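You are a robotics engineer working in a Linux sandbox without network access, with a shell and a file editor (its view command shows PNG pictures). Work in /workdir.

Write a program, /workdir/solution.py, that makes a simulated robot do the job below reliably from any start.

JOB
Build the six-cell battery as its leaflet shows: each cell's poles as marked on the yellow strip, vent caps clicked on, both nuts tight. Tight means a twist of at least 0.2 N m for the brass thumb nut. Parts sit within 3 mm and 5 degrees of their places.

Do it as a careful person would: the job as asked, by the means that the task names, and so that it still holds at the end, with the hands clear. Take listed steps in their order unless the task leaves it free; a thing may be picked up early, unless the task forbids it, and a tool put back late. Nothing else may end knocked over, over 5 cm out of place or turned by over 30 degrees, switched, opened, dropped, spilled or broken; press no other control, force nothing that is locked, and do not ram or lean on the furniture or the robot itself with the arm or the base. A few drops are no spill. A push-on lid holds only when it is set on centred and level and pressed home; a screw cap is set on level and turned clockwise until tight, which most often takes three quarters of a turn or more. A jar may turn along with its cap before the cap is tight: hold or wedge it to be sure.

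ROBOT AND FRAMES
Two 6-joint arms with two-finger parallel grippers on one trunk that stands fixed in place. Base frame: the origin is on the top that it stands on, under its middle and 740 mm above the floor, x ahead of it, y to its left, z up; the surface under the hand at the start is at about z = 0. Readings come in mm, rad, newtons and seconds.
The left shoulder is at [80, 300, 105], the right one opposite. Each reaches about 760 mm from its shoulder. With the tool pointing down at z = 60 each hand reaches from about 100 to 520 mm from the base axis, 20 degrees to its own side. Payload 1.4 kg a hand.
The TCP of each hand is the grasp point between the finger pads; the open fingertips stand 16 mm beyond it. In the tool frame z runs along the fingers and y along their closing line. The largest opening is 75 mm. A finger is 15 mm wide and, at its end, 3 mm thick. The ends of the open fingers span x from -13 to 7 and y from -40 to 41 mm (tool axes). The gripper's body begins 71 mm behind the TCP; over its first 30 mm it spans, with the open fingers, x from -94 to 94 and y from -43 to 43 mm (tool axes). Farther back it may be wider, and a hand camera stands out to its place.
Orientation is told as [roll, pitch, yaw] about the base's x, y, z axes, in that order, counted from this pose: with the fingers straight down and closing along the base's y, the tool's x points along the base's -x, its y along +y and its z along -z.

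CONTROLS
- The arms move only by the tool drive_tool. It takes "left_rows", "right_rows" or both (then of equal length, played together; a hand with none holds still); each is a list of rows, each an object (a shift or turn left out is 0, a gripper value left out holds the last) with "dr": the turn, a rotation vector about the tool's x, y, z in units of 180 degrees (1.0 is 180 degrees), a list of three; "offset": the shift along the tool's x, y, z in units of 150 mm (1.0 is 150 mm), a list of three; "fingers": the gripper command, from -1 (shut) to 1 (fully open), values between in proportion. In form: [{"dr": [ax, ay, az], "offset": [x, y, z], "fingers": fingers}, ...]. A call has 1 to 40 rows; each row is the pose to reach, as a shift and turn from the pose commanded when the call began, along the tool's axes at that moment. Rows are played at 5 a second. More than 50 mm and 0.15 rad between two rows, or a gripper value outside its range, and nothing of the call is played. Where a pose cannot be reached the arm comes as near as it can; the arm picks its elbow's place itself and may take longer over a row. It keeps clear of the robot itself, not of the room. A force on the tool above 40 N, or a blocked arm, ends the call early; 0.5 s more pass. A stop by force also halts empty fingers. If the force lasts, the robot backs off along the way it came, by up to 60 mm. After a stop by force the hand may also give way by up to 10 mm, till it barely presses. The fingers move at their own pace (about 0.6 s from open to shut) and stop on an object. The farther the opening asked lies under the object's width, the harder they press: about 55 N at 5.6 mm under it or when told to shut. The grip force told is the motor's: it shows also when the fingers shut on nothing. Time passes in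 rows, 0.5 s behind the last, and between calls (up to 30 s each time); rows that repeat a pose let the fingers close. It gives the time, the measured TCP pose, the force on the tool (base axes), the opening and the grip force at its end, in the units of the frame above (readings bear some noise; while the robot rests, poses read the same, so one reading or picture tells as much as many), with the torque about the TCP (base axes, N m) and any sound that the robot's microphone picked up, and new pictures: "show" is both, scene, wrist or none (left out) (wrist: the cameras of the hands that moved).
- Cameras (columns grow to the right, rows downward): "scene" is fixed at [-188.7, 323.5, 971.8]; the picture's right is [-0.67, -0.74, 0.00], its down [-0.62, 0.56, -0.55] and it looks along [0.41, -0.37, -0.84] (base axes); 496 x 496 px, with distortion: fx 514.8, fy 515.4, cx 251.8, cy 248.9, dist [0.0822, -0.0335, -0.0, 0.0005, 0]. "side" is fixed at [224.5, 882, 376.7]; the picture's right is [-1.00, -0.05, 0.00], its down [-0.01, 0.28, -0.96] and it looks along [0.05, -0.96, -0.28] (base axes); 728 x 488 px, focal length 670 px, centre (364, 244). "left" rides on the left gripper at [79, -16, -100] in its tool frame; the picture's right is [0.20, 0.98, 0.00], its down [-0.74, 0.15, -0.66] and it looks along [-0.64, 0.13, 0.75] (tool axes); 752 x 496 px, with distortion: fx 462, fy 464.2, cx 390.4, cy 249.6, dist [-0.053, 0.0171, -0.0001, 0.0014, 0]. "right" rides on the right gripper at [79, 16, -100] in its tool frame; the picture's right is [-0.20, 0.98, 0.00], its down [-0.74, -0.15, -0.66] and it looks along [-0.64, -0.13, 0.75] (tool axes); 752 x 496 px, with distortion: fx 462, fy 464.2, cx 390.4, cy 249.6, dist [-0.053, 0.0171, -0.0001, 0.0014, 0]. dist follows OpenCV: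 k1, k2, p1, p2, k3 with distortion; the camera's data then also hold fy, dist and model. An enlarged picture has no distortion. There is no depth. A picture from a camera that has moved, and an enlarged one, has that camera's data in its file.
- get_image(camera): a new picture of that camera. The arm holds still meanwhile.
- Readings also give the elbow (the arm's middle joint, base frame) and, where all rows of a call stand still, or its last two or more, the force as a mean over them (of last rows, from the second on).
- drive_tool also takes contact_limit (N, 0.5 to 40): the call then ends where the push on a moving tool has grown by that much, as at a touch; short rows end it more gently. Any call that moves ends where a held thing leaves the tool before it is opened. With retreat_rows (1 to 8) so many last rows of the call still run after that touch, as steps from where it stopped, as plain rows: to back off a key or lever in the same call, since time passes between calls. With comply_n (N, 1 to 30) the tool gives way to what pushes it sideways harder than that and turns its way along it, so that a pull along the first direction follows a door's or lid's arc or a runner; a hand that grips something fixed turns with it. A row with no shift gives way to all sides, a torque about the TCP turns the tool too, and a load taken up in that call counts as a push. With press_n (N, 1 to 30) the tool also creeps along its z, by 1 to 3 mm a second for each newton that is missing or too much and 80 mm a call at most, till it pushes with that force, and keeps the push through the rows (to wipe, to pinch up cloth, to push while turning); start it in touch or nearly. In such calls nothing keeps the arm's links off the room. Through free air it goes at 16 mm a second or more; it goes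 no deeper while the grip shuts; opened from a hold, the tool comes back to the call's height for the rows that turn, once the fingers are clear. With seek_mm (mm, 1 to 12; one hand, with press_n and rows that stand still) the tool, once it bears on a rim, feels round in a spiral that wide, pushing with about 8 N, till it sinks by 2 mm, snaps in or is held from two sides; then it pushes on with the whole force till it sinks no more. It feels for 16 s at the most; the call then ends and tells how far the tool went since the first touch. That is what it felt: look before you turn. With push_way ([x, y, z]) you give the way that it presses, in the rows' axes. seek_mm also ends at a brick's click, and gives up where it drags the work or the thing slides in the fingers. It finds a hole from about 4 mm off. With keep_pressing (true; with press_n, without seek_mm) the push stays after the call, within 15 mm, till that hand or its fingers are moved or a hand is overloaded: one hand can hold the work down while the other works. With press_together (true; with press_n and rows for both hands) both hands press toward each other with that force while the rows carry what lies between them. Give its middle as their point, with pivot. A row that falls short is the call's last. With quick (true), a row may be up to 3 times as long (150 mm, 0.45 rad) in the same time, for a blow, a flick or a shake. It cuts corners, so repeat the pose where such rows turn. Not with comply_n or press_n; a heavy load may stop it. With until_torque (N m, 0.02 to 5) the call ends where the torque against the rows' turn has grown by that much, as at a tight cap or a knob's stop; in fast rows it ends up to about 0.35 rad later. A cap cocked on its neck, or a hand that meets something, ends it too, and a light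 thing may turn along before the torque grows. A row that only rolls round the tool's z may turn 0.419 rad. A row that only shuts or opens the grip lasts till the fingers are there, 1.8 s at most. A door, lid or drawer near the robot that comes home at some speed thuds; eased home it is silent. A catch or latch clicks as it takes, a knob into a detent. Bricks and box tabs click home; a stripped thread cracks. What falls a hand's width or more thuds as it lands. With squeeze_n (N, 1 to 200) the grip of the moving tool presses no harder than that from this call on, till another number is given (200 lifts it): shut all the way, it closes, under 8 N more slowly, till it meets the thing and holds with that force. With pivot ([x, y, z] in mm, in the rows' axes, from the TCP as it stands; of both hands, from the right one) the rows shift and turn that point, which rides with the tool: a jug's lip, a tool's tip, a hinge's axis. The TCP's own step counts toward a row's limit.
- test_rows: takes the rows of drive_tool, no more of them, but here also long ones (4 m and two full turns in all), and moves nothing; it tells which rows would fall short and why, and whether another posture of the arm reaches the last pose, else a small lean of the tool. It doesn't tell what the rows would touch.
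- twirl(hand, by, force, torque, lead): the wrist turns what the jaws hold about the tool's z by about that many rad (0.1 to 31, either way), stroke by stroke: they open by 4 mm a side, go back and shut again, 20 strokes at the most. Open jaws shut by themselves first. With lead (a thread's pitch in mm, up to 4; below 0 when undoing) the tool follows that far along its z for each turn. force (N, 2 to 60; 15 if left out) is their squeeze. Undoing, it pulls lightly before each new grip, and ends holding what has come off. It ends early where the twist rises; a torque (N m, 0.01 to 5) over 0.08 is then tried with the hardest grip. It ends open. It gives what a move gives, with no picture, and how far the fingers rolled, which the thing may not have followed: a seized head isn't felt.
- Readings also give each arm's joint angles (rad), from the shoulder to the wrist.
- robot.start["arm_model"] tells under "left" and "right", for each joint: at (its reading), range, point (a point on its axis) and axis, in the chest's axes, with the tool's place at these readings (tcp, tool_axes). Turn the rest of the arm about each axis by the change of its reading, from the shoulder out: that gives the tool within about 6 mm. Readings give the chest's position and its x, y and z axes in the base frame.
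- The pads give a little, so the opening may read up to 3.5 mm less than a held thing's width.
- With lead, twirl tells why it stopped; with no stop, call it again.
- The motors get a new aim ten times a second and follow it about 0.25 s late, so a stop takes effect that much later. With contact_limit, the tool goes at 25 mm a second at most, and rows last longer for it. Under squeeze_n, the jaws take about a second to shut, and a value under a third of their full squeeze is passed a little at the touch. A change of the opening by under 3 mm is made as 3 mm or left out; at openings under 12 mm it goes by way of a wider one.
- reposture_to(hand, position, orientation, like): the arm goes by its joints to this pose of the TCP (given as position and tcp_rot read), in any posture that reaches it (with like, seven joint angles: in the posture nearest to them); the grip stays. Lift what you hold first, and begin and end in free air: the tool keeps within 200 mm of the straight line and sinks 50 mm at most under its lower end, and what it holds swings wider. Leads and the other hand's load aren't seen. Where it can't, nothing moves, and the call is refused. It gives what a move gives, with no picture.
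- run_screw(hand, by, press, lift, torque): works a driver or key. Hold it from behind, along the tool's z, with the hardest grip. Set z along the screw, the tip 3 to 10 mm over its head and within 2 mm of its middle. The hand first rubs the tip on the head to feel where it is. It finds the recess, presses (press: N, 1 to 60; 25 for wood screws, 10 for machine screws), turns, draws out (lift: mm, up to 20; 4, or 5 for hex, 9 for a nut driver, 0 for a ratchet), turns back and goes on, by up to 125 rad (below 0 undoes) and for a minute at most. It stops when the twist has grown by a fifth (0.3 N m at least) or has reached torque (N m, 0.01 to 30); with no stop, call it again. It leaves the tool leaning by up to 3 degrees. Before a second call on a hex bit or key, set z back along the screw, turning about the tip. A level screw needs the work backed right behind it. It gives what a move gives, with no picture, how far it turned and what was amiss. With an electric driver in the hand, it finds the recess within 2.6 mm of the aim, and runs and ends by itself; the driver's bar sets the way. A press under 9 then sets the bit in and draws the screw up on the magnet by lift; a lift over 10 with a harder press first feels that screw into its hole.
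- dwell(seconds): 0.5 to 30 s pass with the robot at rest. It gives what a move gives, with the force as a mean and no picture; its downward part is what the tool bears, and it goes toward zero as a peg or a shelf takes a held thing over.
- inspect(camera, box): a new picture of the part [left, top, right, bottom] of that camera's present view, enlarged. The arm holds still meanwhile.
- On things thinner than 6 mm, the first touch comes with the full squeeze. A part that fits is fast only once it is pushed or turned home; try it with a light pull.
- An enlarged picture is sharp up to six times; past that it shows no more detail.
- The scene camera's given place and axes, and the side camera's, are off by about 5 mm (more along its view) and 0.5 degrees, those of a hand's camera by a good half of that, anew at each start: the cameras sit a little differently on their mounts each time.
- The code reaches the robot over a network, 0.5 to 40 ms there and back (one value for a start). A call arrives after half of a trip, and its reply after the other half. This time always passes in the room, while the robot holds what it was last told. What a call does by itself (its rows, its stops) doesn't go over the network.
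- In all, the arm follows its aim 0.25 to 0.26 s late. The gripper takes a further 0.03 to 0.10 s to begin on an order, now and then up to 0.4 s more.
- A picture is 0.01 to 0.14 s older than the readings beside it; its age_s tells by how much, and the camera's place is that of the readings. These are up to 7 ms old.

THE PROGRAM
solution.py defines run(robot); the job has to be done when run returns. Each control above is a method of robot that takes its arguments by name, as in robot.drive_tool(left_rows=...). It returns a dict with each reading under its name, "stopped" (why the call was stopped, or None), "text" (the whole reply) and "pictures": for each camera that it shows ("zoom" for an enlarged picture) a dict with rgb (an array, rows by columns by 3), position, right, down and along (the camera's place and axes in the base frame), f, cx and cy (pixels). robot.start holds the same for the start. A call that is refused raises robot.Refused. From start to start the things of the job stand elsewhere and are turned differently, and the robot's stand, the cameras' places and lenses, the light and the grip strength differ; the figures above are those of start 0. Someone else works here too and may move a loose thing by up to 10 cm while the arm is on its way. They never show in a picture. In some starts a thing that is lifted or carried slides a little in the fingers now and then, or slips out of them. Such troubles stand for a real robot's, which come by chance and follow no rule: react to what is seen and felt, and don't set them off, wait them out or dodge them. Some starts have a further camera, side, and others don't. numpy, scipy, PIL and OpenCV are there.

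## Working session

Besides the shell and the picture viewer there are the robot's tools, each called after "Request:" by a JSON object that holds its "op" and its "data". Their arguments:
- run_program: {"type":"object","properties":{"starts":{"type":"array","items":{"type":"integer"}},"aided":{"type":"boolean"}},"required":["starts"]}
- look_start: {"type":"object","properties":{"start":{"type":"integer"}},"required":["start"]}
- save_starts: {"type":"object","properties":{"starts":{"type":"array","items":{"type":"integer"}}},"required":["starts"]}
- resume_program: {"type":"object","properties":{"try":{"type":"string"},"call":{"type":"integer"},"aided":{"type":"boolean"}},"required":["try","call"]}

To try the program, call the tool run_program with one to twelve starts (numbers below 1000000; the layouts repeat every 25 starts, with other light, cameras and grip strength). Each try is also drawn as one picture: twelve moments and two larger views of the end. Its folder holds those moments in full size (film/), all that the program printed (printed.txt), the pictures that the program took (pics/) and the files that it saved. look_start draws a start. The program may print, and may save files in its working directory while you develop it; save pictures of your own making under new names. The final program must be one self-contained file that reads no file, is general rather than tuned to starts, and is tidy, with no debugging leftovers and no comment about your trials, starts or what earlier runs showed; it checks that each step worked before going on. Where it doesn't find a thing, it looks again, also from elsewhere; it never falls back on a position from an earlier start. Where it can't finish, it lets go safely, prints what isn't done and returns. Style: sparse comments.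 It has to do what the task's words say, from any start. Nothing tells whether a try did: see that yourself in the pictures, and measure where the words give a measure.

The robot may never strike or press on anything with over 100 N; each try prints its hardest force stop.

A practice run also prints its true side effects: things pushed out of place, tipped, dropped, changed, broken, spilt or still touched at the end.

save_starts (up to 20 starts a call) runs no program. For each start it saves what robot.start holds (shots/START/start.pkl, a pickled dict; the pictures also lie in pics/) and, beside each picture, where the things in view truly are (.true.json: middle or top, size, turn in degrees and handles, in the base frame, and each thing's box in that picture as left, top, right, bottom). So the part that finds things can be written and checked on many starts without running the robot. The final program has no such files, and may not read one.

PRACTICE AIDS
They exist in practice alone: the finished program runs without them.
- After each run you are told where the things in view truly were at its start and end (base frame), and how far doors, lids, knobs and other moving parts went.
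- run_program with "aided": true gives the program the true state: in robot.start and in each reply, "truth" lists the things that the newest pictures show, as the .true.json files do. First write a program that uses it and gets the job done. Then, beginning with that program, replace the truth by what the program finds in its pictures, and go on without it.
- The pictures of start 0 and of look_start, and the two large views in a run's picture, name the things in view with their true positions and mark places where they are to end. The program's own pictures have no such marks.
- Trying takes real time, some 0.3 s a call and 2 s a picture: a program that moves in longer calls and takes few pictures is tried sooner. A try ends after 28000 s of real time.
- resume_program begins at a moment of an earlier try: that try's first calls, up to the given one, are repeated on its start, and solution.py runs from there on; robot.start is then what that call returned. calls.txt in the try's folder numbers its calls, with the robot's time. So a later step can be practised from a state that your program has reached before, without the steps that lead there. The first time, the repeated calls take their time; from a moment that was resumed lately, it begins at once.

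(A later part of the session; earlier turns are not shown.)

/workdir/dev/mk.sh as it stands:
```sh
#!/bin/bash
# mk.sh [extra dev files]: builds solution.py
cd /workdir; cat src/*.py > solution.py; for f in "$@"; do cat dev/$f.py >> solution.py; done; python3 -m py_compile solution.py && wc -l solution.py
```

```bash
cd /workdir; cat src/85_plan.py src/80_rig.py; cat dev/hooks.py dev/r_job.py
```

```text
# ---------------------------------------------------------------- ways to hold a part

class Grips:
    """The tool's poses in a part's frame: by closing line (degrees, width, height), by tilt about it, slant of it and how far short of the part's middle.

    The height is the fingertips' on a part that stands, and the pad's on one that has fallen."""
    # By kind: turns that leave the part alike, the rise that frees the fingers, and the height to lift it by.
    SIZES = dict(cell=(1, 38, 120), cap=(12, 13, 60), link=(2, 17, 65), cover=(2, 20, 70), nut=(12, 12, 60))

    def __init__(self, kind, ways, pad=(0.5, 0, 10), fallen=False):
        (turns, self.clear, self.top), self.kind, self.pad, found = self.SIZES[kind], kind, np.array(pad), []
        self.turns = np.array([flat(0, 0, 2 * np.pi * k / turns) for k in range(turns)])
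        hand, top = np.vstack([hand_balls(1), hand_balls(-1)]), min(SHAPES[kind].hi[2], LID)
        for (yaw, width, height), tilt, slant, short in ways:
            T = flat(0, 0, yaw * DEG) @ pose((short, 0, height), spin(0, slant * DEG) @ spin(1, -tilt * DEG) @ DOWN) @ pose(-self.pad)
            across, cost = T[:3, 1], 2.0 * bool(slant)
            if not fallen:
                width = (width + max(top - height - (width + 9) * abs(across[2]), 0) * abs(across[2])) / np.cos(slant * DEG)
                T[2, 3] += height - lowest_tip(T, width + 6)
                T[:2, 3] += ((top + height) / 2 * Z - T[:3, 3]) @ across * across[:2] / (across[:2] @ across[:2])
                upper = move(T, np.linspace((-12, 0, 16), (6, 0, 16), 19) + np.sign(across[2]) * width / 2 * Y)
                bite = top - upper[abs(upper @ np.cross(Z, across)).argmin(), 2]
                cost = 0.7 * ((tilt - 5) / 30) ** 2 + (slant / 17) ** 4 + max(5.5 - bite, 0) ** 2 / 2
            if (box_gaps(move(T, hand[:, :3]), SHAPES[kind].hull) > hand[:, 3] + 3).all():
                found.append((T, width, cost + short, tilt, short))
        self.poses, self.widths, self.costs, self.tilts, self.shorts = map(np.array, zip(*found))


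def holds(lines, tilts=(-45, -30, -15, 0, 10, 20, 28, 34, 39, 43), slants=(0,), shorts=(0,)):
    return list(itertools.product(lines, tilts, slants, shorts))


CELL_LINES, ALL_ROUND = [(0, 52), (90, 32), (180, 52), (270, 32)], np.arange(-180, 180, 7.5)
END_ON = dict(tilts=range(-18, 43, 6), slants=(-90, 90))
GRIPS = dict(cell=Grips('cell', holds([(*line, 68) for line in CELL_LINES], range(-45, 61, 15)), (-2, 0, 2)),
             cap=Grips('cap', holds([(0, 16, 3.5)])),
             link=Grips('link', holds([(0, 14, 7), (90, 24, 7)])),
             cover=Grips('cover', holds([(0, 15, 21)], range(-50, 41, 10))),
             nut=Grips('nut', holds([(0, 25.6, 5)])))
# For tight corners: the closing line slants, and the fingers square the part as they shut.
ASKEW = dict(cell=Grips('cell', holds([(*line, 62) for line in CELL_LINES], range(-45, 61, 15), (-18, -9, 9, 18)), (-2, 0, 2)),
             cap=Grips('cap', holds([(0, 16, 1.5), (15, 16, 1.5)], (-38, -30, -22, -15, 0, 10, 20, 28, 34, 39, 43), (-21, -11, 11, 21))
                       + holds([(yaw, 16, 1.2) for yaw in (0, 10, 20)], (-37, -32), (-12, -6, 0, 6, 12), (6, 8.5))),
             link=Grips('link', holds([(0, 14, 4), (90, 24, 6)], slants=(-24, -12, 12, 24))),
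             cover=Grips('cover', holds([(0, 15, 20)], range(-50, 41, 10), (-16, -8, 8, 16))),
             nut=Grips('nut', holds([(0, 25.6, 2.5)], slants=(-18, -9, 9, 18))))
RIGHTING = dict(cell=Grips('cell', holds([(*line, z) for line in CELL_LINES for z in (76, 48, 20)], range(-120, 121, 15)), (0, 0, 7), True),
                cap=Grips('cap', holds([(0, 16, 8)], ALL_ROUND) + holds([(90, 16, 8)], **END_ON), (0.5, 0, 12.5), True),
                link=Grips('link', holds([(0, 14, 14), (90, 24, 15), (90, 58, 2)], ALL_ROUND) + holds([(0, 23, 11.5)], **END_ON),
                           (0.5, 0, 12.5), True),
                cover=Grips('cover', holds([(0, 15, 32)], range(-60, 61, 15)), fallen=True),
                nut=Grips('nut', holds([(0, 25.6, 9.5)], ALL_ROUND) + holds([(90, 16, 8)], **END_ON), (0.5, 0, 12.5), True))


COVER_SEAT = FLOOR + COLLAR + LINK_TOP
NUT_SEAT, THREAD_START, THREAD_PITCH, NUT_OPENING = COVER_SEAT + PLATE, 5.5, 1.0, 42.0
# The height over its place at which a part first meets what takes it. A nut's place is where the thread begins.
ENTRY = dict(cell=RIM - FLOOR, cap=NOZZLE - LID, link=POST_TOP - COLLAR, cover=STUD_TOP - COVER_SEAT,
             nut=STUD_TOP - NUT_SEAT - THREAD_START)


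class Place:
    def __init__(self, kind, name, holder, T, pockets=()):
        self.kind, self.name, self.holder, self.T, self.pockets = kind, name, holder, T, pockets
        self.entry, self.part, self.tight, self.rest = ENTRY[kind] * (holder is not None), None, False, T

    def base(self):
        return self.holder.part if isinstance(self.holder, Place) else self.holder

    def where(self):
        T = self.T if self.holder is None else self.base().where() @ self.T
        if self.pockets:
            a, b = (move(p.part.where(), (0, self.T[1, 3] * p.T[1, 1], COLLAR)) for p in self.pockets)
            T = pose((a + b) / 2, square(np.c_[unit(b - a), np.cross(T[:3, 2], unit(b - a)), T[:3, 2]]))
        return T

class Planner:
    TWISTS = np.array([flat(0, 0, a * DEG) for a in range(360, -361, -5)])
    # Tilts and heights from which a part that is let go comes to stand, and those from which it comes to lie.
    TILTS = dict(cell=[(0, 0), (10, 0)], cap=[(0, 0), (10, 0), (20, 0)], nut=[(0, 0), (10, 0), (18, 0)], link=[(0, 0), (10, 0), (22, 0)], cover=[(0, 0)])
    LYING = [(0, 0), (10, 0), (10, 4), (20, 3)]

    def __init__(self, rig):
        self.arms, self.world, self.space = rig.arms, rig.world, rig.space
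        self.spare, self.askew, self.barred = 8.0, False, []

    def rises(self, kind, entry):
        exact = max(entry, GRIPS[kind].clear) + 4
        return np.r_[0, exact / 2, exact, np.linspace(exact, GRIPS[kind].top, 4)[1:]]

    def rate(self, arm, grips, Ts, entry=0.0, skip=None, wanted=True):
        """Costs of holding a part and lifting it, by its pose and by grip. A part in the hand has only the grip that it is in."""
        kind, shape, rises, held = grips.kind, SHAPES[grips.kind], self.rises(grips.kind, entry), skip and skip is arm.held
        poses, widths = (inv(skip.T)[None], np.array([arm.width])) if held else (grips.poses, grips.widths)
        costs, spare, least = np.full((len(Ts), len(poses)), np.inf), *((3, -1) if held else (self.spare, self.spare / 2 - 4))
        tools = Ts[:, None] @ poses
        room, slant = arm.solve(tools)[1], abs(tools[..., 2, 1])
        rolled = 13 * DEG * (kind == 'cover' and entry > 0)
        wanted = wanted & (slant < 0.72) & (tools[..., 2, 2] < -0.2) & (lowest_tip(tools, widths + spare) > 0.5 - 2 * bool(held))
        s, g = np.nonzero((room > (0.036 if held else 0.06) - rolled) & wanted)
        if len(s):
            Q, leans = arm.column(Ts[s], poses[g], rises)
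            ok = (leans[:, 2] <= rolled) & (leans.max(1) < (24 if kind == 'cell' else 50) * DEG) & (abs(np.diff(Q, axis=1)).max((1, 2)) < 0.8)
            s, g, Q, leans = s[ok], g[ok], Q[ok], leans[ok]
        if len(s):
            bulk = shape.bulk - 7 * np.sign(np.round(shape.bulk - shape.middle)) * (grips is RIGHTING[kind])
            load = carry(np.linalg.inv(poses[g]), bulk)[:, None]
            load = np.where((rises > entry + 3)[:, None, None], load, -arm.chain.TIP * 0.8).reshape(Q.size // 6, -1, 3)
            gaps = self.space.gaps(arm, Q.reshape(-1, 6), np.repeat(widths[g] + spare, len(rises)), load, skip)
            gaps = gaps.reshape(len(s), len(rises), -1).min(1)
            gaps[:, :5] += 2.5 * bool(held)
            cost = (3 * np.exp(-gaps / 5) + 4 * np.maximum(1 - gaps, 0)).sum(1) + 6 * slant[s, g]
            cost += 6 * np.exp(-arm.chain.room(Q[:, 2]) / 0.06) + 3 * np.exp(-np.maximum(room[s, g], 0) / 0.1)
            cost += (leans.max(1) / (15 if kind == 'cell' else 50) + leans[:, 2] / 3) / DEG
            end_low = abs((arm.where(Q[:, 2]) @ np.linalg.inv(poses[g]))[:, 2, 0]) * shape.hi[0] * (rolled > 0)
            costs[s, g] = np.where((gaps.min(1) > least) & (end_low < 3), cost + end_low, np.inf)
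        if kind == 'nut' and entry:
            costs += sum(np.minimum(np.roll(costs, k, 0), 12) / (1 + k) for k in (1, 2, 3)) / 2
        return costs

    def grips(self, part):
        return (RIGHTING if part.fallen() else ASKEW if self.askew else GRIPS)[part.kind]

    def at_part(self, arm, part):
        """After failures with a part the costs are stirred, so that other grips get their turn."""
        grips = self.grips(part)
        costs = self.rate(arm, grips, part.where() @ grips.turns, self.sunk(part), part) + grips.costs
        return costs + part.failures * np.random.default_rng([part.failures, arm.side + 1]).uniform(1, 3, costs.shape[1])

    def sunk(self, part):
        """How deep a loose part may sit on or in another one."""
        return ENTRY[part.kind] * (part.where()[2, 3] > 5 and not part.fallen())

    def at_place(self, arm, place, part=None):
        grips = GRIPS[place.kind]
        return self.rate(arm, grips, place.where() @ grips.turns, place.entry, part)

    def sweep(self, arm, T, grasp, nut):
        """Joint angles for turning a nut clockwise from +360 to -360 degrees, and which of them the arm can take."""
        Q, room = arm.solve(T @ self.TWISTS @ grasp)
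        free = room > 0.05
        if free.any():
            free[free] = self.space.gaps(arm, Q[free], NUT_OPENING, skip=nut).min(1) > 1
        free[1:] &= ~free[:-1] | (abs(np.diff(Q, axis=0)).max(1) < 0.3)
        return Q, free

    def stroke(self, nut, T):
        """The arm, and the tool's poses about a nut at T, for the longest turn that can be made in one grip."""
        grips, ways = GRIPS['nut'], []
        for arm in self.arms:
            for grasp, cost in zip(grips.poses, grips.costs):
                free = self.sweep(arm, T, grasp, nut)[1]
                for a, b in np.nonzero(np.diff(np.r_[0, free, 0]))[0].reshape(-1, 2):
                    starts = [i for i in range(a, min(b - 5, a + 6)) if self.open_above(arm, T @ self.TWISTS[i], grasp, nut)]
                    if starts:
                        poses = self.TWISTS[starts[0]:min(b, starts[0] + 34)] @ grasp
                        ways.append((len(poses) - 3 * cost + (abs(arm.q - arm.rest).max() > 0.1), arm, poses))
        if not ways:
            raise Trouble('no way to turn a nut')
        return max(ways, key=lambda way: way[0])[1:]

    def open_above(self, arm, T, grasp, nut):
        Q, leans = arm.column(T[None], grasp[None], np.array([0, 12, 24, 45.0]))
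        return leans[0, 2] == 0 and np.isfinite(leans).all() and self.space.gaps(arm, Q[0], NUT_OPENING, skip=nut).min() > 1

    def spots(self, part, count):
        """Free points of the table for setting a part down, the handiest first."""
        floor, radius = self.world.floor, norm(part.shape.hi[:2])
        bare = cv2.distanceTransform(np.uint8((floor.votes > 0) | (floor.near(part, 25) & (part.holder is None))), cv2.DIST_L2, 5) * floor.STEP
        P = floor.grid[(bare > min(radius, 35) + 10) & (floor.grid[..., 0] > 110) & floor.inside(100)]
        free = np.min([box_gaps(move(inv(t.where()), P + 3 * Z), t.shape.hull) for t in self.world.shown() if t is not part], 0)
        reach = np.max([norm(P - arm.chain.base) for arm in self.arms], 0)
        cost = np.where(free > min(radius, 30) + 18, reach / 60 + 40 / np.maximum(free - min(radius, 30), 1) + (free < 60), np.inf)
        found, cost = [], cost + np.maximum(220 - norm(P), 0) / 25
        for p in self.barred:
            cost += 10 * (norm(P - p) < 70)
        while len(found) < count and np.isfinite(cost).any():
            found.append(P[cost.argmin()])
            cost[norm(P - found[-1]) < 35 + 3 * len(found)] = np.inf
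        return found

    def stands(self, part, p, upright, tilts):
        """Ways to let a part go at p, upright or else lying: its poses, those that it then settles in, and their costs."""
        kind, rng = part.kind, np.random.default_rng([part.moves, part.failures, int(norm(p))])
        yaws = rng.uniform(0, np.pi) + np.arange(8) * np.pi / 4
        ways = [(pose(fall * Z) @ part.shape.laid(axis, deg + tilt), part.shape.laid(axis, deg), abs(tilt) / 8 + fall / 2)
                for deg in ([0] if upright else FALLEN[kind][1]) for tilt, fall in tilts for axis in FALLEN[kind][0][:4 if deg or tilt else 1]]
        ways = [(flat(*p[:2], yaw) @ T, flat(*p[:2], yaw) @ rest, cost) for T, rest, cost in ways for yaw in yaws]
        Ts, rests, costs = map(np.array, zip(*ways))
        P = carry(rests, part.shape.bulk).reshape(-1, 3)
        for thing in self.world.shown():
            if thing is not part and norm(thing.middle() - p) < thing.shape.size + 2 * part.shape.size + 15:
                costs[box_gaps(move(inv(thing.where()), P), thing.shape.hull).reshape(len(Ts), -1).min(1) < 15] = np.inf
        return Ts, rests, costs

    def there(self, arm, part, grips, Ts, costs, wanted=True):
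        """Costs of setting a part down, by pose and by grip."""
        turns = grips.turns[:1]
        if part is arm.held and len(grips.turns) > 1:
            across = grips.turns[:, :3, :3] @ part.T[1, :3]
            turns = grips.turns if len(grips.turns) == 2 else grips.turns[abs(across[:, 0]) < 0.28]
        elif len(grips.turns) > 1:
            turns = grips.turns[::len(grips.turns) // 2]
        wanted = np.repeat(np.isfinite(costs), len(turns))[:, None] & wanted
        rated = self.rate(arm, grips, (Ts[:, None] @ turns).reshape(-1, 4, 4), 0.0, part, wanted)
        return rated.reshape(len(Ts), len(turns), -1).min(1) + costs[:, None]

    def ends(self, places):
        """What each grip costs at the best of these places. A steep one hides a cell's pocket from the hand's camera."""
        costs = {arm: [self.at_place(arm, place).min(0) + 5 * (GRIPS[place.kind].tilts > 45) for place in places] for arm in self.arms}
        return {arm: np.min(costs[arm] or [0], 0) for arm in self.arms}

    def afterward(self, part, T, ends):
        """What it costs to go on with a part that has been set down at T."""
        grips, costs = (RIGHTING if lean(T) > 0.1 else GRIPS)[part.kind], [np.inf]
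        held = {arm: arm.held for arm in self.arms}
        for arm in self.arms:
            arm.held = None
            if lean(T) > 0.1:
                first = self.rate(arm, grips, T @ grips.turns, skip=part).min(0)
                Ts, _, extra = self.stands(part, move(T, part.shape.middle), True, self.TILTS[part.kind])
                costs.append((first + self.there(arm, part, grips, Ts, extra, np.isfinite(first))).min() + 10)
            elif np.isfinite(ends[arm]).any():
                costs.append((self.rate(arm, grips, T @ grips.turns, skip=part).min(0) + grips.costs + ends[arm]).min())
            arm.held = held[arm]
< truncated lines 228-410 >
...r thing in wanted[:1]:
            if seek and thing in world.loose(getattr(thing, 'kind', None)) and thing.shape.size < 50 and world.upset(thing.middle()):
                world.rethink(view, camera, thing)
        if seek:
            kinds = [kind for kind in COUNT if kind in world.missing() or (COUNT[kind] > 1 and world.loose(kind))]
            good += world.find(view, camera, kinds)
            world.floor.take(view, camera().T, world.unhidden(view, camera().T))
            for carrier in world.all('carrier'):
                if carrier.fit:
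                    world.read_strip(view, camera().T, carrier)
        return good

    def look(self, arm, *wanted, most=7, seek=True):
        return self.take_in(self.picture(arm), arm.camera, wanted, most, seek)

    def overlook(self, points, *wanted, detail=1.15, seek=True):
        """Looks at these points through the scene camera, in enlarged parts of about that many pixels a millimetre."""
        frame, good = self.frames['scene'], []
        frame.clear[2:-2, 2:-2] = 1
        self.hide_robot(frame, self.scene.T)
        P = move(inv(self.scene.T), points)
        uv = frame.pixels(P)
        left = frame.at(frame.clear, uv) > 0
        while left.sum() > len(points) // 100:
            half = frame.size / 2 * min(1, frame.focal[0] / np.median(P[left, 2]) / detail)
            middles = np.clip(np.r_[uv[left][::1 + left.sum() // 300], [uv[left].mean(0)]][::-1], half, frame.size - half)
            inside = (abs(uv - middles[:, None]) < half - 0.1 * half * (abs(middles[:, None] - frame.size / 2) < frame.size / 2 - half - 1)).all(-1) & left
            best = inside.sum(1).argmax()
            if not inside[best].any():
                break
            view = self.picture(box=[int(v) for v in np.r_[middles[best] - half, middles[best] + half]])
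            good += self.take_in(view, self.scene.guess, wanted, 30, seek)
            left &= ~inside[best]
        return good

    def view_from_above(self, arms, points, weights, facing=None, wanted=()):
        """Takes the best free hand over these points for a look; returns which of them it was to show."""
        options = [(worth * (1 - 0.15 * (abs(arm.q - arm.rest).max() < 0.1)), arm, q, shows) for arm in arms if not arm.held
                   for worth, q, shows in self.space.vantages(arm, self.frames[arm.name], points, weights, facing)]
        for _, arm, q, shows in sorted(options, key=lambda option: -option[0]):
            try:
                self.space.route(arm, q)
            except Trouble:
                continue
            arm.opening = 40.0
            self.travel(arm, q)
            arm.perched = [q, *arm.perched[:8]]
            self.look(arm, *wanted, most=10)
            return shows
        return np.ones(len(points), bool)

    def wake(self):
        """Lifts both hands clear, and finds how their cameras sit by the fingers in view."""
        for arm in self.arms:
            up = np.clip(arm.chain.solve(pose(25 * Z) @ arm.chain.tool(arm.q))[0], arm.chain.low + 0.03, arm.chain.high - 0.03)
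            self.glide(arm, [up, np.r_[up[0], -0.1, 1.45, 1.3, 0, up[5]]])
            for opening, q in ((62.0, np.r_[0, -0.3, 1.6, 1.3, 0, 0]), (40.0, PARK)):
                arm.opening = opening
                self.glide(arm, [q])
                view, guess, blur = self.picture(arm, fingers=True), arm.mount.guess().inv(), spread(0.1, 0.05)
                view.clear[412:] = 0
                fit = Fit(view, finger_shape(arm.width), guess.T, self.belief.cov(guess) + blur)
                if fit.score > 0.55:
                    self.belief.learn(guess, fit.pull, fit.info, blur)
            self.hide_hand(view, arm)
            self.frames[arm.name] = view

    def table(self):
        """Which squares of the table could hold a part."""
        floor = self.world.floor
        reach = np.min([norm(floor.grid[..., :2] - arm.chain.base[:2]) for arm in self.arms], 0)
        return floor.inside(-90) & (reach < 680) & (floor.grid[..., 0] > -50) & (floor.grid[..., 1] < 620)

    def explore(self, done, looks=16):
        """Looks about, from above and through the scene camera, till done() holds."""
        world, floor = self.world, self.world.floor
        tried = np.ones(floor.votes.shape)
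        for n in range(looks):
            if done():
                return True
            tall = int('cell' in world.missing() and not world.upsets)
            if n == 6:
                world.upsets += [(middle, 1000) for middle, _ in world.upsets[-1:]]
            apart = np.min([norm(floor.grid - t.where()[:3, 3]) for t in world.shown() if t.kind != 'leaflet'] + [200 + 0 * tried], 0)
            weights = self.table() * tried * np.exp(-1.2 * floor.searched[tall] - np.maximum(apart - 100, 0) / 40)
            weights *= np.where((floor.votes < 0) & (floor.apart < 15), 0.2, 1) * np.where(floor.inside(0), 1, 0.3)
            for middle, _ in world.upsets[-3:]:
                weights += 3 * self.table() * tried ** 2 * np.exp(-(norm(floor.grid[..., :2] - middle) / 110) ** 2)
            for thing in world.shown():
                weights[floor.near(thing, 12)] = 0
            some = np.zeros(tried.shape, bool)
            some[n % 3::3, n // 3 % 3::3] = True
            some &= weights >= max(np.sort(weights[some])[-250], 1e-9)
            shown = np.zeros(some.shape, np.uint8)
            shown[some] = self.view_from_above(self.arms, floor.grid[some] + (10, LID)[tall] * Z, weights[some])
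            tried *= np.where(cv2.dilate(shown, np.ones((3, 3))), 0.5, 1)
            if n % 5 == 2 and not done():
                self.overlook(floor.grid[self.table() & (apart < 190) & ((floor.searched[tall] < 1) | (n > 2))])
        return done()

    def survey(self):
        world = self.world
        self.wake()
        self.take_in(self.picture(), self.scene.guess)
        self.overlook(world.floor.grid[self.table()])
        for arm in self.arms:
            seen = {}
            for _ in range(3):
                marks = [(t, move(t.where(), (x, 0, 20))) for t in world.shown() if t.kind != 'leaflet'
                         for x in ((-130, -45, 45, 130) if t.kind == 'carrier' else [0])]
                if marks:
                    weights = np.array([(2 if t.kind in ('cell', 'carrier') else 1) * 0.5 ** seen.get(t, 0) for t, _ in marks])
                    self.view_from_above([arm], np.array([p for _, p in marks]), weights)
                    seen = {t: seen.get(t, 0) + (t.fit is not None) for t in world.shown()}
        self.explore(lambda: not {'carrier', 'cell'} & set(world.missing()))


# ======== dev hooks
import pickle, time, os, traceback, gzip
np.set_printoptions(precision=2, suppress=True, linewidth=200)
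import sys, types, builtins
_m=types.ModuleType('sol'); sys.modules['sol']=_m
for _k,_v in list(globals().items()):
    if isinstance(_v,type) and _v.__module__==__name__: _v.__module__='sol'; setattr(_m,_k,_v)
_f=open('log.txt','w')
def print(*a,**k):
    builtins.print(*a,file=_f,flush=True,**k)
    if str(a[0]).startswith('Trying'): D.troubles+=1
    if str(a[0]).startswith(('Not done','The battery')): builtins.print(str(a[0])[:120])
class D: troubles=0; patience=30; most=1900; n=0; t=0; pics=0; save=True; truth=None; verbose=True; t0=time.time(); log=[]; tints=[]
def canvas(v):
    im=np.clip(v.rgb[:,:,::-1],0,255).astype(np.uint8).copy(); im[v.clear==0]=im[v.clear==0]//2+np.uint8([40,0,40]); return im
def draw(im,v,fit,txt):
    if not hasattr(fit,'line'): return
    uv=v.pixels(move(fit.T,fit.line.P))
    for p,h in zip(uv,fit.hit): cv2.circle(im,tuple(int(x) for x in np.round(p*16)),13,(0,255,0) if h>.5 else (255,0,255),-1,cv2.LINE_AA,4)
    cv2.putText(im,txt,tuple(int(x) for x in uv.mean(0)+[10,-10]),0,.5,(255,255,0) if fit.good else (0,0,255),1,cv2.LINE_AA)
class Spy:
    def __init__(s,r): s.r=r; s.start=r.start; s.Refused=r.Refused
    def __getattr__(s,k):
        f=getattr(s.r,k)
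        def g(**kw):
            r=f(**kw); D.n+=1; D.t=r.get('time_s',D.t); D.last=r
            if r.get('truth'): D.truth=r['truth']
            if r.get('stopped'): print('   STOP',D.n,r['stopped'])
            for l in r['text'].split('\n'):
                if 'sound' in l.lower() or 'heard' in l.lower(): print('   SOUND',D.n,l[:150])
            return r
        return g
def wrapm(cls,name):
    def deco(f):
        old=getattr(cls,name); setattr(cls,name,lambda s,*a,**k:f(old,s,*a,**k))
    return deco
FITS={}
@wrapm(World,'fit')
def _(old,s,view,camera,thing,*a):
    f=old(s,view,camera,thing,*a)
    if hasattr(f,'line') and not view.fixed and f.hit.mean()>.6 and f.count>20 and norm(f.T[:3,3])<260:
        uv,n,_=f.line.project(view,f.T); k=np.nonzero(f.hit>.7)[0][::3]; D.tints.append(np.c_[f.line.inner[k],tint(view.at(view.rgb,(uv-2.5*n)[k]))].astype(np.float16))
    if thing not in FITS or f.score>FITS[thing].score or f.good: FITS[thing]=f
    return f
@wrapm(World,'forget')
def _(old,s,t): print('   forget',t.kind,t.where()[:3,3]); return old(s,t)
@wrapm(World,'enter')
def _(old,s,t): print('   found',t.kind,t.middle()[:2].round(),'z %.0f up'%t.middle()[2],t.where()[2,:3],'%.2f'%t.fit.score,'call',D.n); return old(s,t)
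@wrapm(Rig,'take_in')
def _(old,s,view,*a,**k):
    FITS.clear(); r=old(s,view,*a,**k)
    if D.save:
        im=canvas(view)
        for t,f in FITS.items(): draw(im,view,f,'%s %.2f'%(t.kind[:3],f.score))
        cv2.putText(im,str(D.n),(5,20),0,.7,(255,255,255),2); cv2.imwrite('v%04d.jpg'%D.n,im,[1,80])
    if D.verbose: print('   look',D.n,'S' if view.fixed else 'W',' '.join('%s%s%.0f'%(t.kind[:3],'=' if f.good else '!',100*f.score) for t,f in FITS.items()))
    return r
@wrapm(Rig,'drive')
def _(old,s,arm,C,**k):
    q,c=arm.q.copy(),arm.aimed.copy(); b=(arm.band.copy(),arm.sag(arm.q).copy())
    try: return old(s,arm,C,**k)
    finally: D.log.append(dict(n=D.n,t=D.t,arm=arm.name,q0=q,c0=c,C=np.array(C)[-4:],rows=len(C),q=arm.q.copy(),band=b[0],sag=b[1],F=arm.force,Tq=arm.torque,w=arm.width,held=arm.held and arm.held.kind))
@wrapm(Rig,'settle')
def _(old,s,arm,goal,point,within,*a,**k):
    e=lambda:np.r_[move(goal,point)-move(arm.where(),point),turn_of(goal@inv(arm.where()))/DEG]; e0=e(); n=D.n; r=old(s,arm,goal,point,within,*a,**k)
    if D.verbose: print('   settle',n,D.n-n,e0.round(1),'->',e().round(1),r)
    return r
def dump(obj,name):
    rig=getattr(obj,'rig',obj); r=rig.robot; rig.robot=None
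    for v in rig.frames.values(): v.rgb=v.code=None
    try: pickle.dump((obj,D.n),gzip.open(name,"wb",1))
    finally: rig.robot=r
def save_world(rig,robot):
    W=rig.world
    pickle.dump(robot.start.get('truth'),open('truth.pkl','wb'))
    pickle.dump(dict(things=[(t.kind,t.where()) for t in W.shown()],floor=W.floor.__dict__,strip=W.strip,marks=W.marks,arms=[dict(stand=a.stand.T,bend=a.bend.value,mount=a.mount.T) for a in rig.arms]),open('world.pkl','wb'))
def tell(cls,name,fmt):
    @wrapm(cls,name)
    def _(old,s,*a,**k):
        t=time.process_time(); n=D.n
        r=old(s,*a,**k); x=fmt(s,r,*a)
        if x is not None: print('  %s %d-%d %.1fs'%(name,n,D.n,time.process_time()-t),x)
        return r
def tiltof(T): return np.degrees(np.arcsin(np.clip(-T[2,0],-1,1)))
tell(Planner,'choose',lambda s,r,*a:'none' if r[0]==np.inf else 'cost %.1f %s %s at %s -> %s'%(r[0],r[1].name,r[2].kind,r[2].where()[:2,3].round(),[(p.name,*p.where()[:2,3].round().tolist(),round(lean(p.T)/DEG)) if p.holder is None else p.name for p in r[3]]))
tell(Job,'hold',lambda s,r,arm,p:'w %.1f q %s'%(arm.width,arm.q))
tell(Job,'take',lambda s,r,arm,p,l:'w %.1f in hand %s %s'%(arm.width,p.T[:3,3],p.T[:3,2]))
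tell(Job,'insert',lambda s,r,arm,p,pl,seat:'%s %s off %s rel %s F %s q %s'%(pl.name,r,np.array(s.offset(p,seat())),p.where()[:3,3]-seat()[:3,3],arm.force,arm.q))
tell(Job,'check',lambda s,r,arm,p,pl,t:'%s off %s rel %s'%(pl.name,np.array(s.offset(p,pl.where()@t)),(inv(pl.where())@p.where())[:3,3]))
tell(Space,'route',lambda s,r,*a:'margin %.0f'%(r[1]*18) if r[1]<1 else None)
@wrapm(Job,'advance')
def _(old,s):
    if D.n>D.most or D.troubles>D.patience or time.process_time()>1300: raise SystemError('too long')
    dump(s,'job%04d.pkl'%D.n); print('ADVANCE',D.n,'t=%.0f'%D.t,'cpu=%.0f'%time.process_time(),'done',sum(bool(p.part) for l in s.steps for p in l),'things',len(s.world.things)); return old(s)
def resumed(robot,path):
    job,D.n=pickle.load(gzip.open(path)); job.rig.robot=Spy(robot)
    for t in job.world.things: t.shape=SHAPES[t.kind]; t.__dict__.setdefault('misses',0); t.__dict__.setdefault('sightings',5)
    for a in job.rig.arms: a.__dict__.setdefault('adrift',False); a.__dict__.setdefault('refused',[])
    job.world.__dict__.setdefault('upsets',[]); job.__dict__.setdefault('doubt',False); job.__dict__.setdefault('whole',set(FALLEN)); job.planner.__dict__.setdefault('barred',[]); job.planner.__dict__.setdefault('askew',False)
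    for l in job.steps:
        for p in l: p.__dict__.setdefault('rest',p.T)
    for i,t in list(enumerate(job.world.things))[::-1]:
        if t.holder is None and any(o.kind==t.kind and norm(o.middle()-t.middle())<8 for o in job.world.things[:i]): job.world.things.remove(t); t.drop()
    want=[float(l.split()[1]) for l in open(os.path.dirname(path)+'/calls.txt') if l.split()[0]==str(D.n)][0]; D.t=robot.start['time_s']
    if abs(want-D.t)>.25: raise SystemError('replay diverged %.1f %.1f'%(want,D.t))
    for a in job.rig.arms: a.read(robot.start)
    return job
def play(job):
    try:
        try: job.build()
        except Trouble as e: print('Giving up:',e); builtins.print('Giving up:',e)
        job.finish()
    except Exception as e: print(traceback.format_exc()); builtins.print(repr(e))
    print('END',D.n,D.t,'real %.0f'%(time.time()-D.t0)); finish(job)
TQ=[]
@wrapm(Job,'torque')
def _(old,s,*a):
    r=old(s,*a); TQ.append(r); return r
def _w(s,r,arm,nut,*a):
    t=np.array(TQ); TQ.clear(); return 'torque %.2f h %.2f %s'%(r,nut.T[2,3]-NUT_SEAT,(100*t).round().astype(int))
tell(Job,'wring',_w)
tell(Planner,'stroke',lambda s,r,*a:'%s %d deg tilt %.0f'%(r[0].name,5*len(r[1])-5,tiltof(r[1][0])))
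@wrapm(Job,'screw')
def _(old,s,p,l):
    dump(s,'job%04d.pkl'%D.n); print('SCREW',p.name,l,D.n,D.t); return old(s,p,l)
@wrapm(Job,'recover')
def _(old,s):
    dump(s,'job%04d.pkl'%D.n); print('RECOVER',D.n,D.t,[(a.name,a.where()[:3,3].round(),a.width) for a in s.rig.arms if abs(a.q-a.rest).max()>.1]); return old(s)
def finish(job):
    pickle.dump(D.log,open('log.pkl','wb')); dump(job,'end.pkl')
    if D.tints: np.save('tints.npy',np.vstack(D.tints))
@wrapm(Job,'watch')
def _(old,s,arm,part,place):
    r=old(s,arm,part,place)
    if place.holder and part.kind in ('cover','nut'):
        b=place.base().guess(); c=s.belief.cov((b@(inv(b.T)@part.where())).inv()@part.guess()); d=np.sqrt(np.diag(c)); n=nudge_of(inv(place.where())@part.where())
        print('   watch',r,'sd',d[:3],d[3:]/DEG,'rel',n[:3],n[3:]/DEG)
    return r
def run(robot): play(Job(Spy(robot)))
```

```bash
cd /workdir; for d in runs/044*; do echo $d; tail -3 $d/log.txt | cut -c1-150; done; cat dev/replay.py | head -40; cat dev/sum.sh; df -h /workdir | tail -1; dev/mk.sh hooks r_job
```

```text
runs/044_start168
  wring 1076-1083 0.0s torque 0.52 h -0.17 [39 40 41 63]
The battery is built.
END 1086 2007.9 real 3625
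runs/044_start169
  wring 1793-1800 0.0s torque 0.58 h -0.66 [52 50 50 66]
The battery is built.
END 1804 3853.4 real 11758
runs/044_start170
  check 1641-1643 1.2s a free spot off [2.33 0.   0.   0.  ] rel [-0.43 -2.29  0.  ]
Not done: vent cap 2 is not in place; link 1-2 is not in place; link 3-4 is not in place; link 5-6 is not in place; link 2-3 is not in place; link 4-5
END 1646 4140.5 real 15204
runs/044_start171
  wring 1075-1080 0.0s torque 0.55 h -0.04 [52 58]
The battery is built.
END 1084 1874.3 real 2875
runs/044_start172
  wring 1169-1174 0.0s torque 0.73 h -0.37 [67 79]
The battery is built.
END 1178 2029.8 real 3105
runs/044_start173
   look 738 W car=68 cov=81 cel=84 cel=48 cel=64 lin=63 cel!0 lin=70 cel!0 nut!99 lin=51
Not done: link 4-5 is not in place; the cover is not in place; thumb nut 1 is not in place; thumb nut 2 is not in place; thumb nut 1 is not tight; thu
END 741 1586.8 real 2317
from lib import *
import json
class Fake:
    def __init__(s,d):
        s.d=d; calls=[l.split() for l in open(d+'/calls.txt') if l.split()[0].isdigit()]
        s.log=ld(d+'/log.pkl'); first=s.log[0]['n']
        ns=[int(c[0]) for c in calls if c[3] in('get_image','inspect') and int(c[0])>=first-1]
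        fs=sorted(glob.glob(d+'/pics/*.png'),key=lambda f:int(os.path.basename(f).split('_')[0])); fs=[f for f in fs if not os.path.basename(f).startswith('000')]
        s.files=dict(zip(ns[::-1],fs[::-1])); s.n=None
    def shot(s):
        f=s.files[s.n]; j=json.load(open(f[:-4]+'.json')); j['rgb']=cv2.imread(f)[:,:,::-1]; return j
    def get_image(s,camera): return dict(pictures={camera:s.shot()})
    def inspect(s,camera,box): return dict(pictures=dict(zoom=s.shot()))
    def goto(s,job,n):
        s.n=n; job.rig.robot=s; last=None
        for a in job.rig.arms:
            e=[l for l in s.log if l['arm']==a.name and l['n']<n]
            if e:
                if abs(a.q-e[-1]['q']).max()>2e-4: a.slack.fade(0.); a.slack.T=np.eye(4); a.slack.loosen(a.SLACK)
                a.q,a.width=e[-1]['q'],e[-1]['w']
        name=os.path.basename(s.files[n])[:-4].split('_',1)[1]
        return {a.name:a for a in job.rig.arms}.get(name)
def load(f):
    job,n=ldz(f)
    for t in job.world.things: t.shape=SHAPES[t.kind]; t.__dict__.setdefault('misses',0); t.__dict__.setdefault('sightings',5)
    job.world.__dict__.setdefault('upsets',[])
    for a in job.rig.arms: a.__dict__.setdefault('adrift',False); a.__dict__.setdefault('refused',[])
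    return job
#!/bin/bash
for d in /workdir/runs/$1; do echo "== $(basename $d)"; grep -h "Trying\|Giving\|STOP\|Not done\|The battery\|^END\|Error\|RECOVER\|insert.* False\|heard: [^s]\|not back" $d/log.txt | cut -c1-${2:-170}; done
/dev/vda        252G   11G   71G  13% /
2671 solution.py
```

```bash
cd /workdir; dev/sum.sh '044_start173' 150 | tail -30; cat dev/r_drop.py | head -30
```

```text
Trying again: the cap left the fingers
RECOVER 330 561.5 [('right', array([ 228., -297.,   78.]), 0.0)]
Trying again: the link left the fingers
RECOVER 441 732.7 [('right', array([ 347., -147.,  192.]), 0.0)]
Trying again: the link is not under the hand
RECOVER 551 919.8 [('right', array([ 395., -121.,   38.]), 28.1)]
Trying again: the link is not under the hand
RECOVER 558 935.5 [('right', array([ 396., -121.,   38.]), 28.1)]
Trying again: the link is not under the hand
RECOVER 600 1019.6 [('right', array([ 394., -122.,   38.]), 24.8)]
Trying again: the link is not under the hand
RECOVER 622 1117.5 [('right', array([ 395., -121.,   37.]), 28.1)]
Trying again: the link is not under the hand
RECOVER 660 1282.5 [('right', array([ 395., -122.,   38.]), 28.1)]
Trying again: the link is not under the hand
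RECOVER 669 1318.9 [('right', array([ 394., -121.,   38.]), 28.1)]
Trying again: the link is not under the hand
RECOVER 678 1350.9 [('right', array([ 394., -122.,   39.]), 28.1)]
Trying again: the link is not under the hand
RECOVER 687 1374.5 [('right', array([ 395., -121.,   37.]), 28.1)]
Trying again: the link is not under the hand
RECOVER 696 1423.4 [('right', array([ 394., -121.,   36.]), 28.1)]
Trying again: the link is not under the hand
RECOVER 705 1456.5 [('right', array([ 396., -121.,   38.]), 28.1)]
Trying again: the link is not under the hand
RECOVER 714 1489.7 [('right', array([ 394., -123.,   39.]), 28.1)]
Giving up: the link is not under the hand
RECOVER 723 1527.8 [('right', array([ 395., -121.,   35.]), 28.1)]
Not done: link 4-5 is not in place; the cover is not in place; thumb nut 1 is not in place; thumb nut 2 is not in place; thumb nut 1 is not tight; thu
END 741 1586.8 real 2317
import re
class DR: count={}; due=None; rng=np.random.default_rng(int(re.findall(r'\d+',os.getcwd())[-1]))
DR.plan={k:(int(DR.rng.integers(1,n+1)),int(DR.rng.random()<.3)) for k,n,p in (('cell',6,1),('cap',6,1),('link',5,1),('cover',1,.5),('nut',2,.6)) if DR.rng.random()<p}
@wrapm(Job,'take')
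def _(old,s,arm,part,later):
    DR.count[part.kind]=DR.count.get(part.kind,0)+0; return old(s,arm,part,later)
@wrapm(Job,'hold')
def _(old,s,arm,part):
    r=old(s,arm,part); k=part.kind; DR.count[k]=DR.count.get(k,0)+1
    if DR.plan.get(k,(0,))[0]==DR.count[k]: DR.due=DR.plan[k][1]; DR.carry=DR.due
    return r
@wrapm(Rig,'drive')
def _(old,s,arm,C,**k):
    if DR.due is None or not arm.held or len(C)<6: return old(s,arm,C,**k)
    if DR.due: DR.due-=1; return old(s,arm,C,**k)
    DR.due=None; C=arm.playable(C)[:40]; at=int(DR.rng.integers(2,max(len(C)-3,3)) if DR.carry else DR.rng.integers(2,5)); C=C[:at+2]; plain=arm.rows; w=arm.width
    def rows(C):
        R=plain(C)
        for r in R[at:]: r['fingers']=min((w+7)/37.5-1,1)
        return R
    arm.rows=rows; print('DROPPING',arm.held.kind,'carry' if DR.carry else 'lift',D.n)
    try: old(s,arm,C,**k)
    finally: del arm.rows
    return old(s,arm,[arm.aimed]*5)
def run(robot):
    D.patience=16; D.most=2300; print('PLAN',DR.plan)
    play(Job(Spy(robot)))
```

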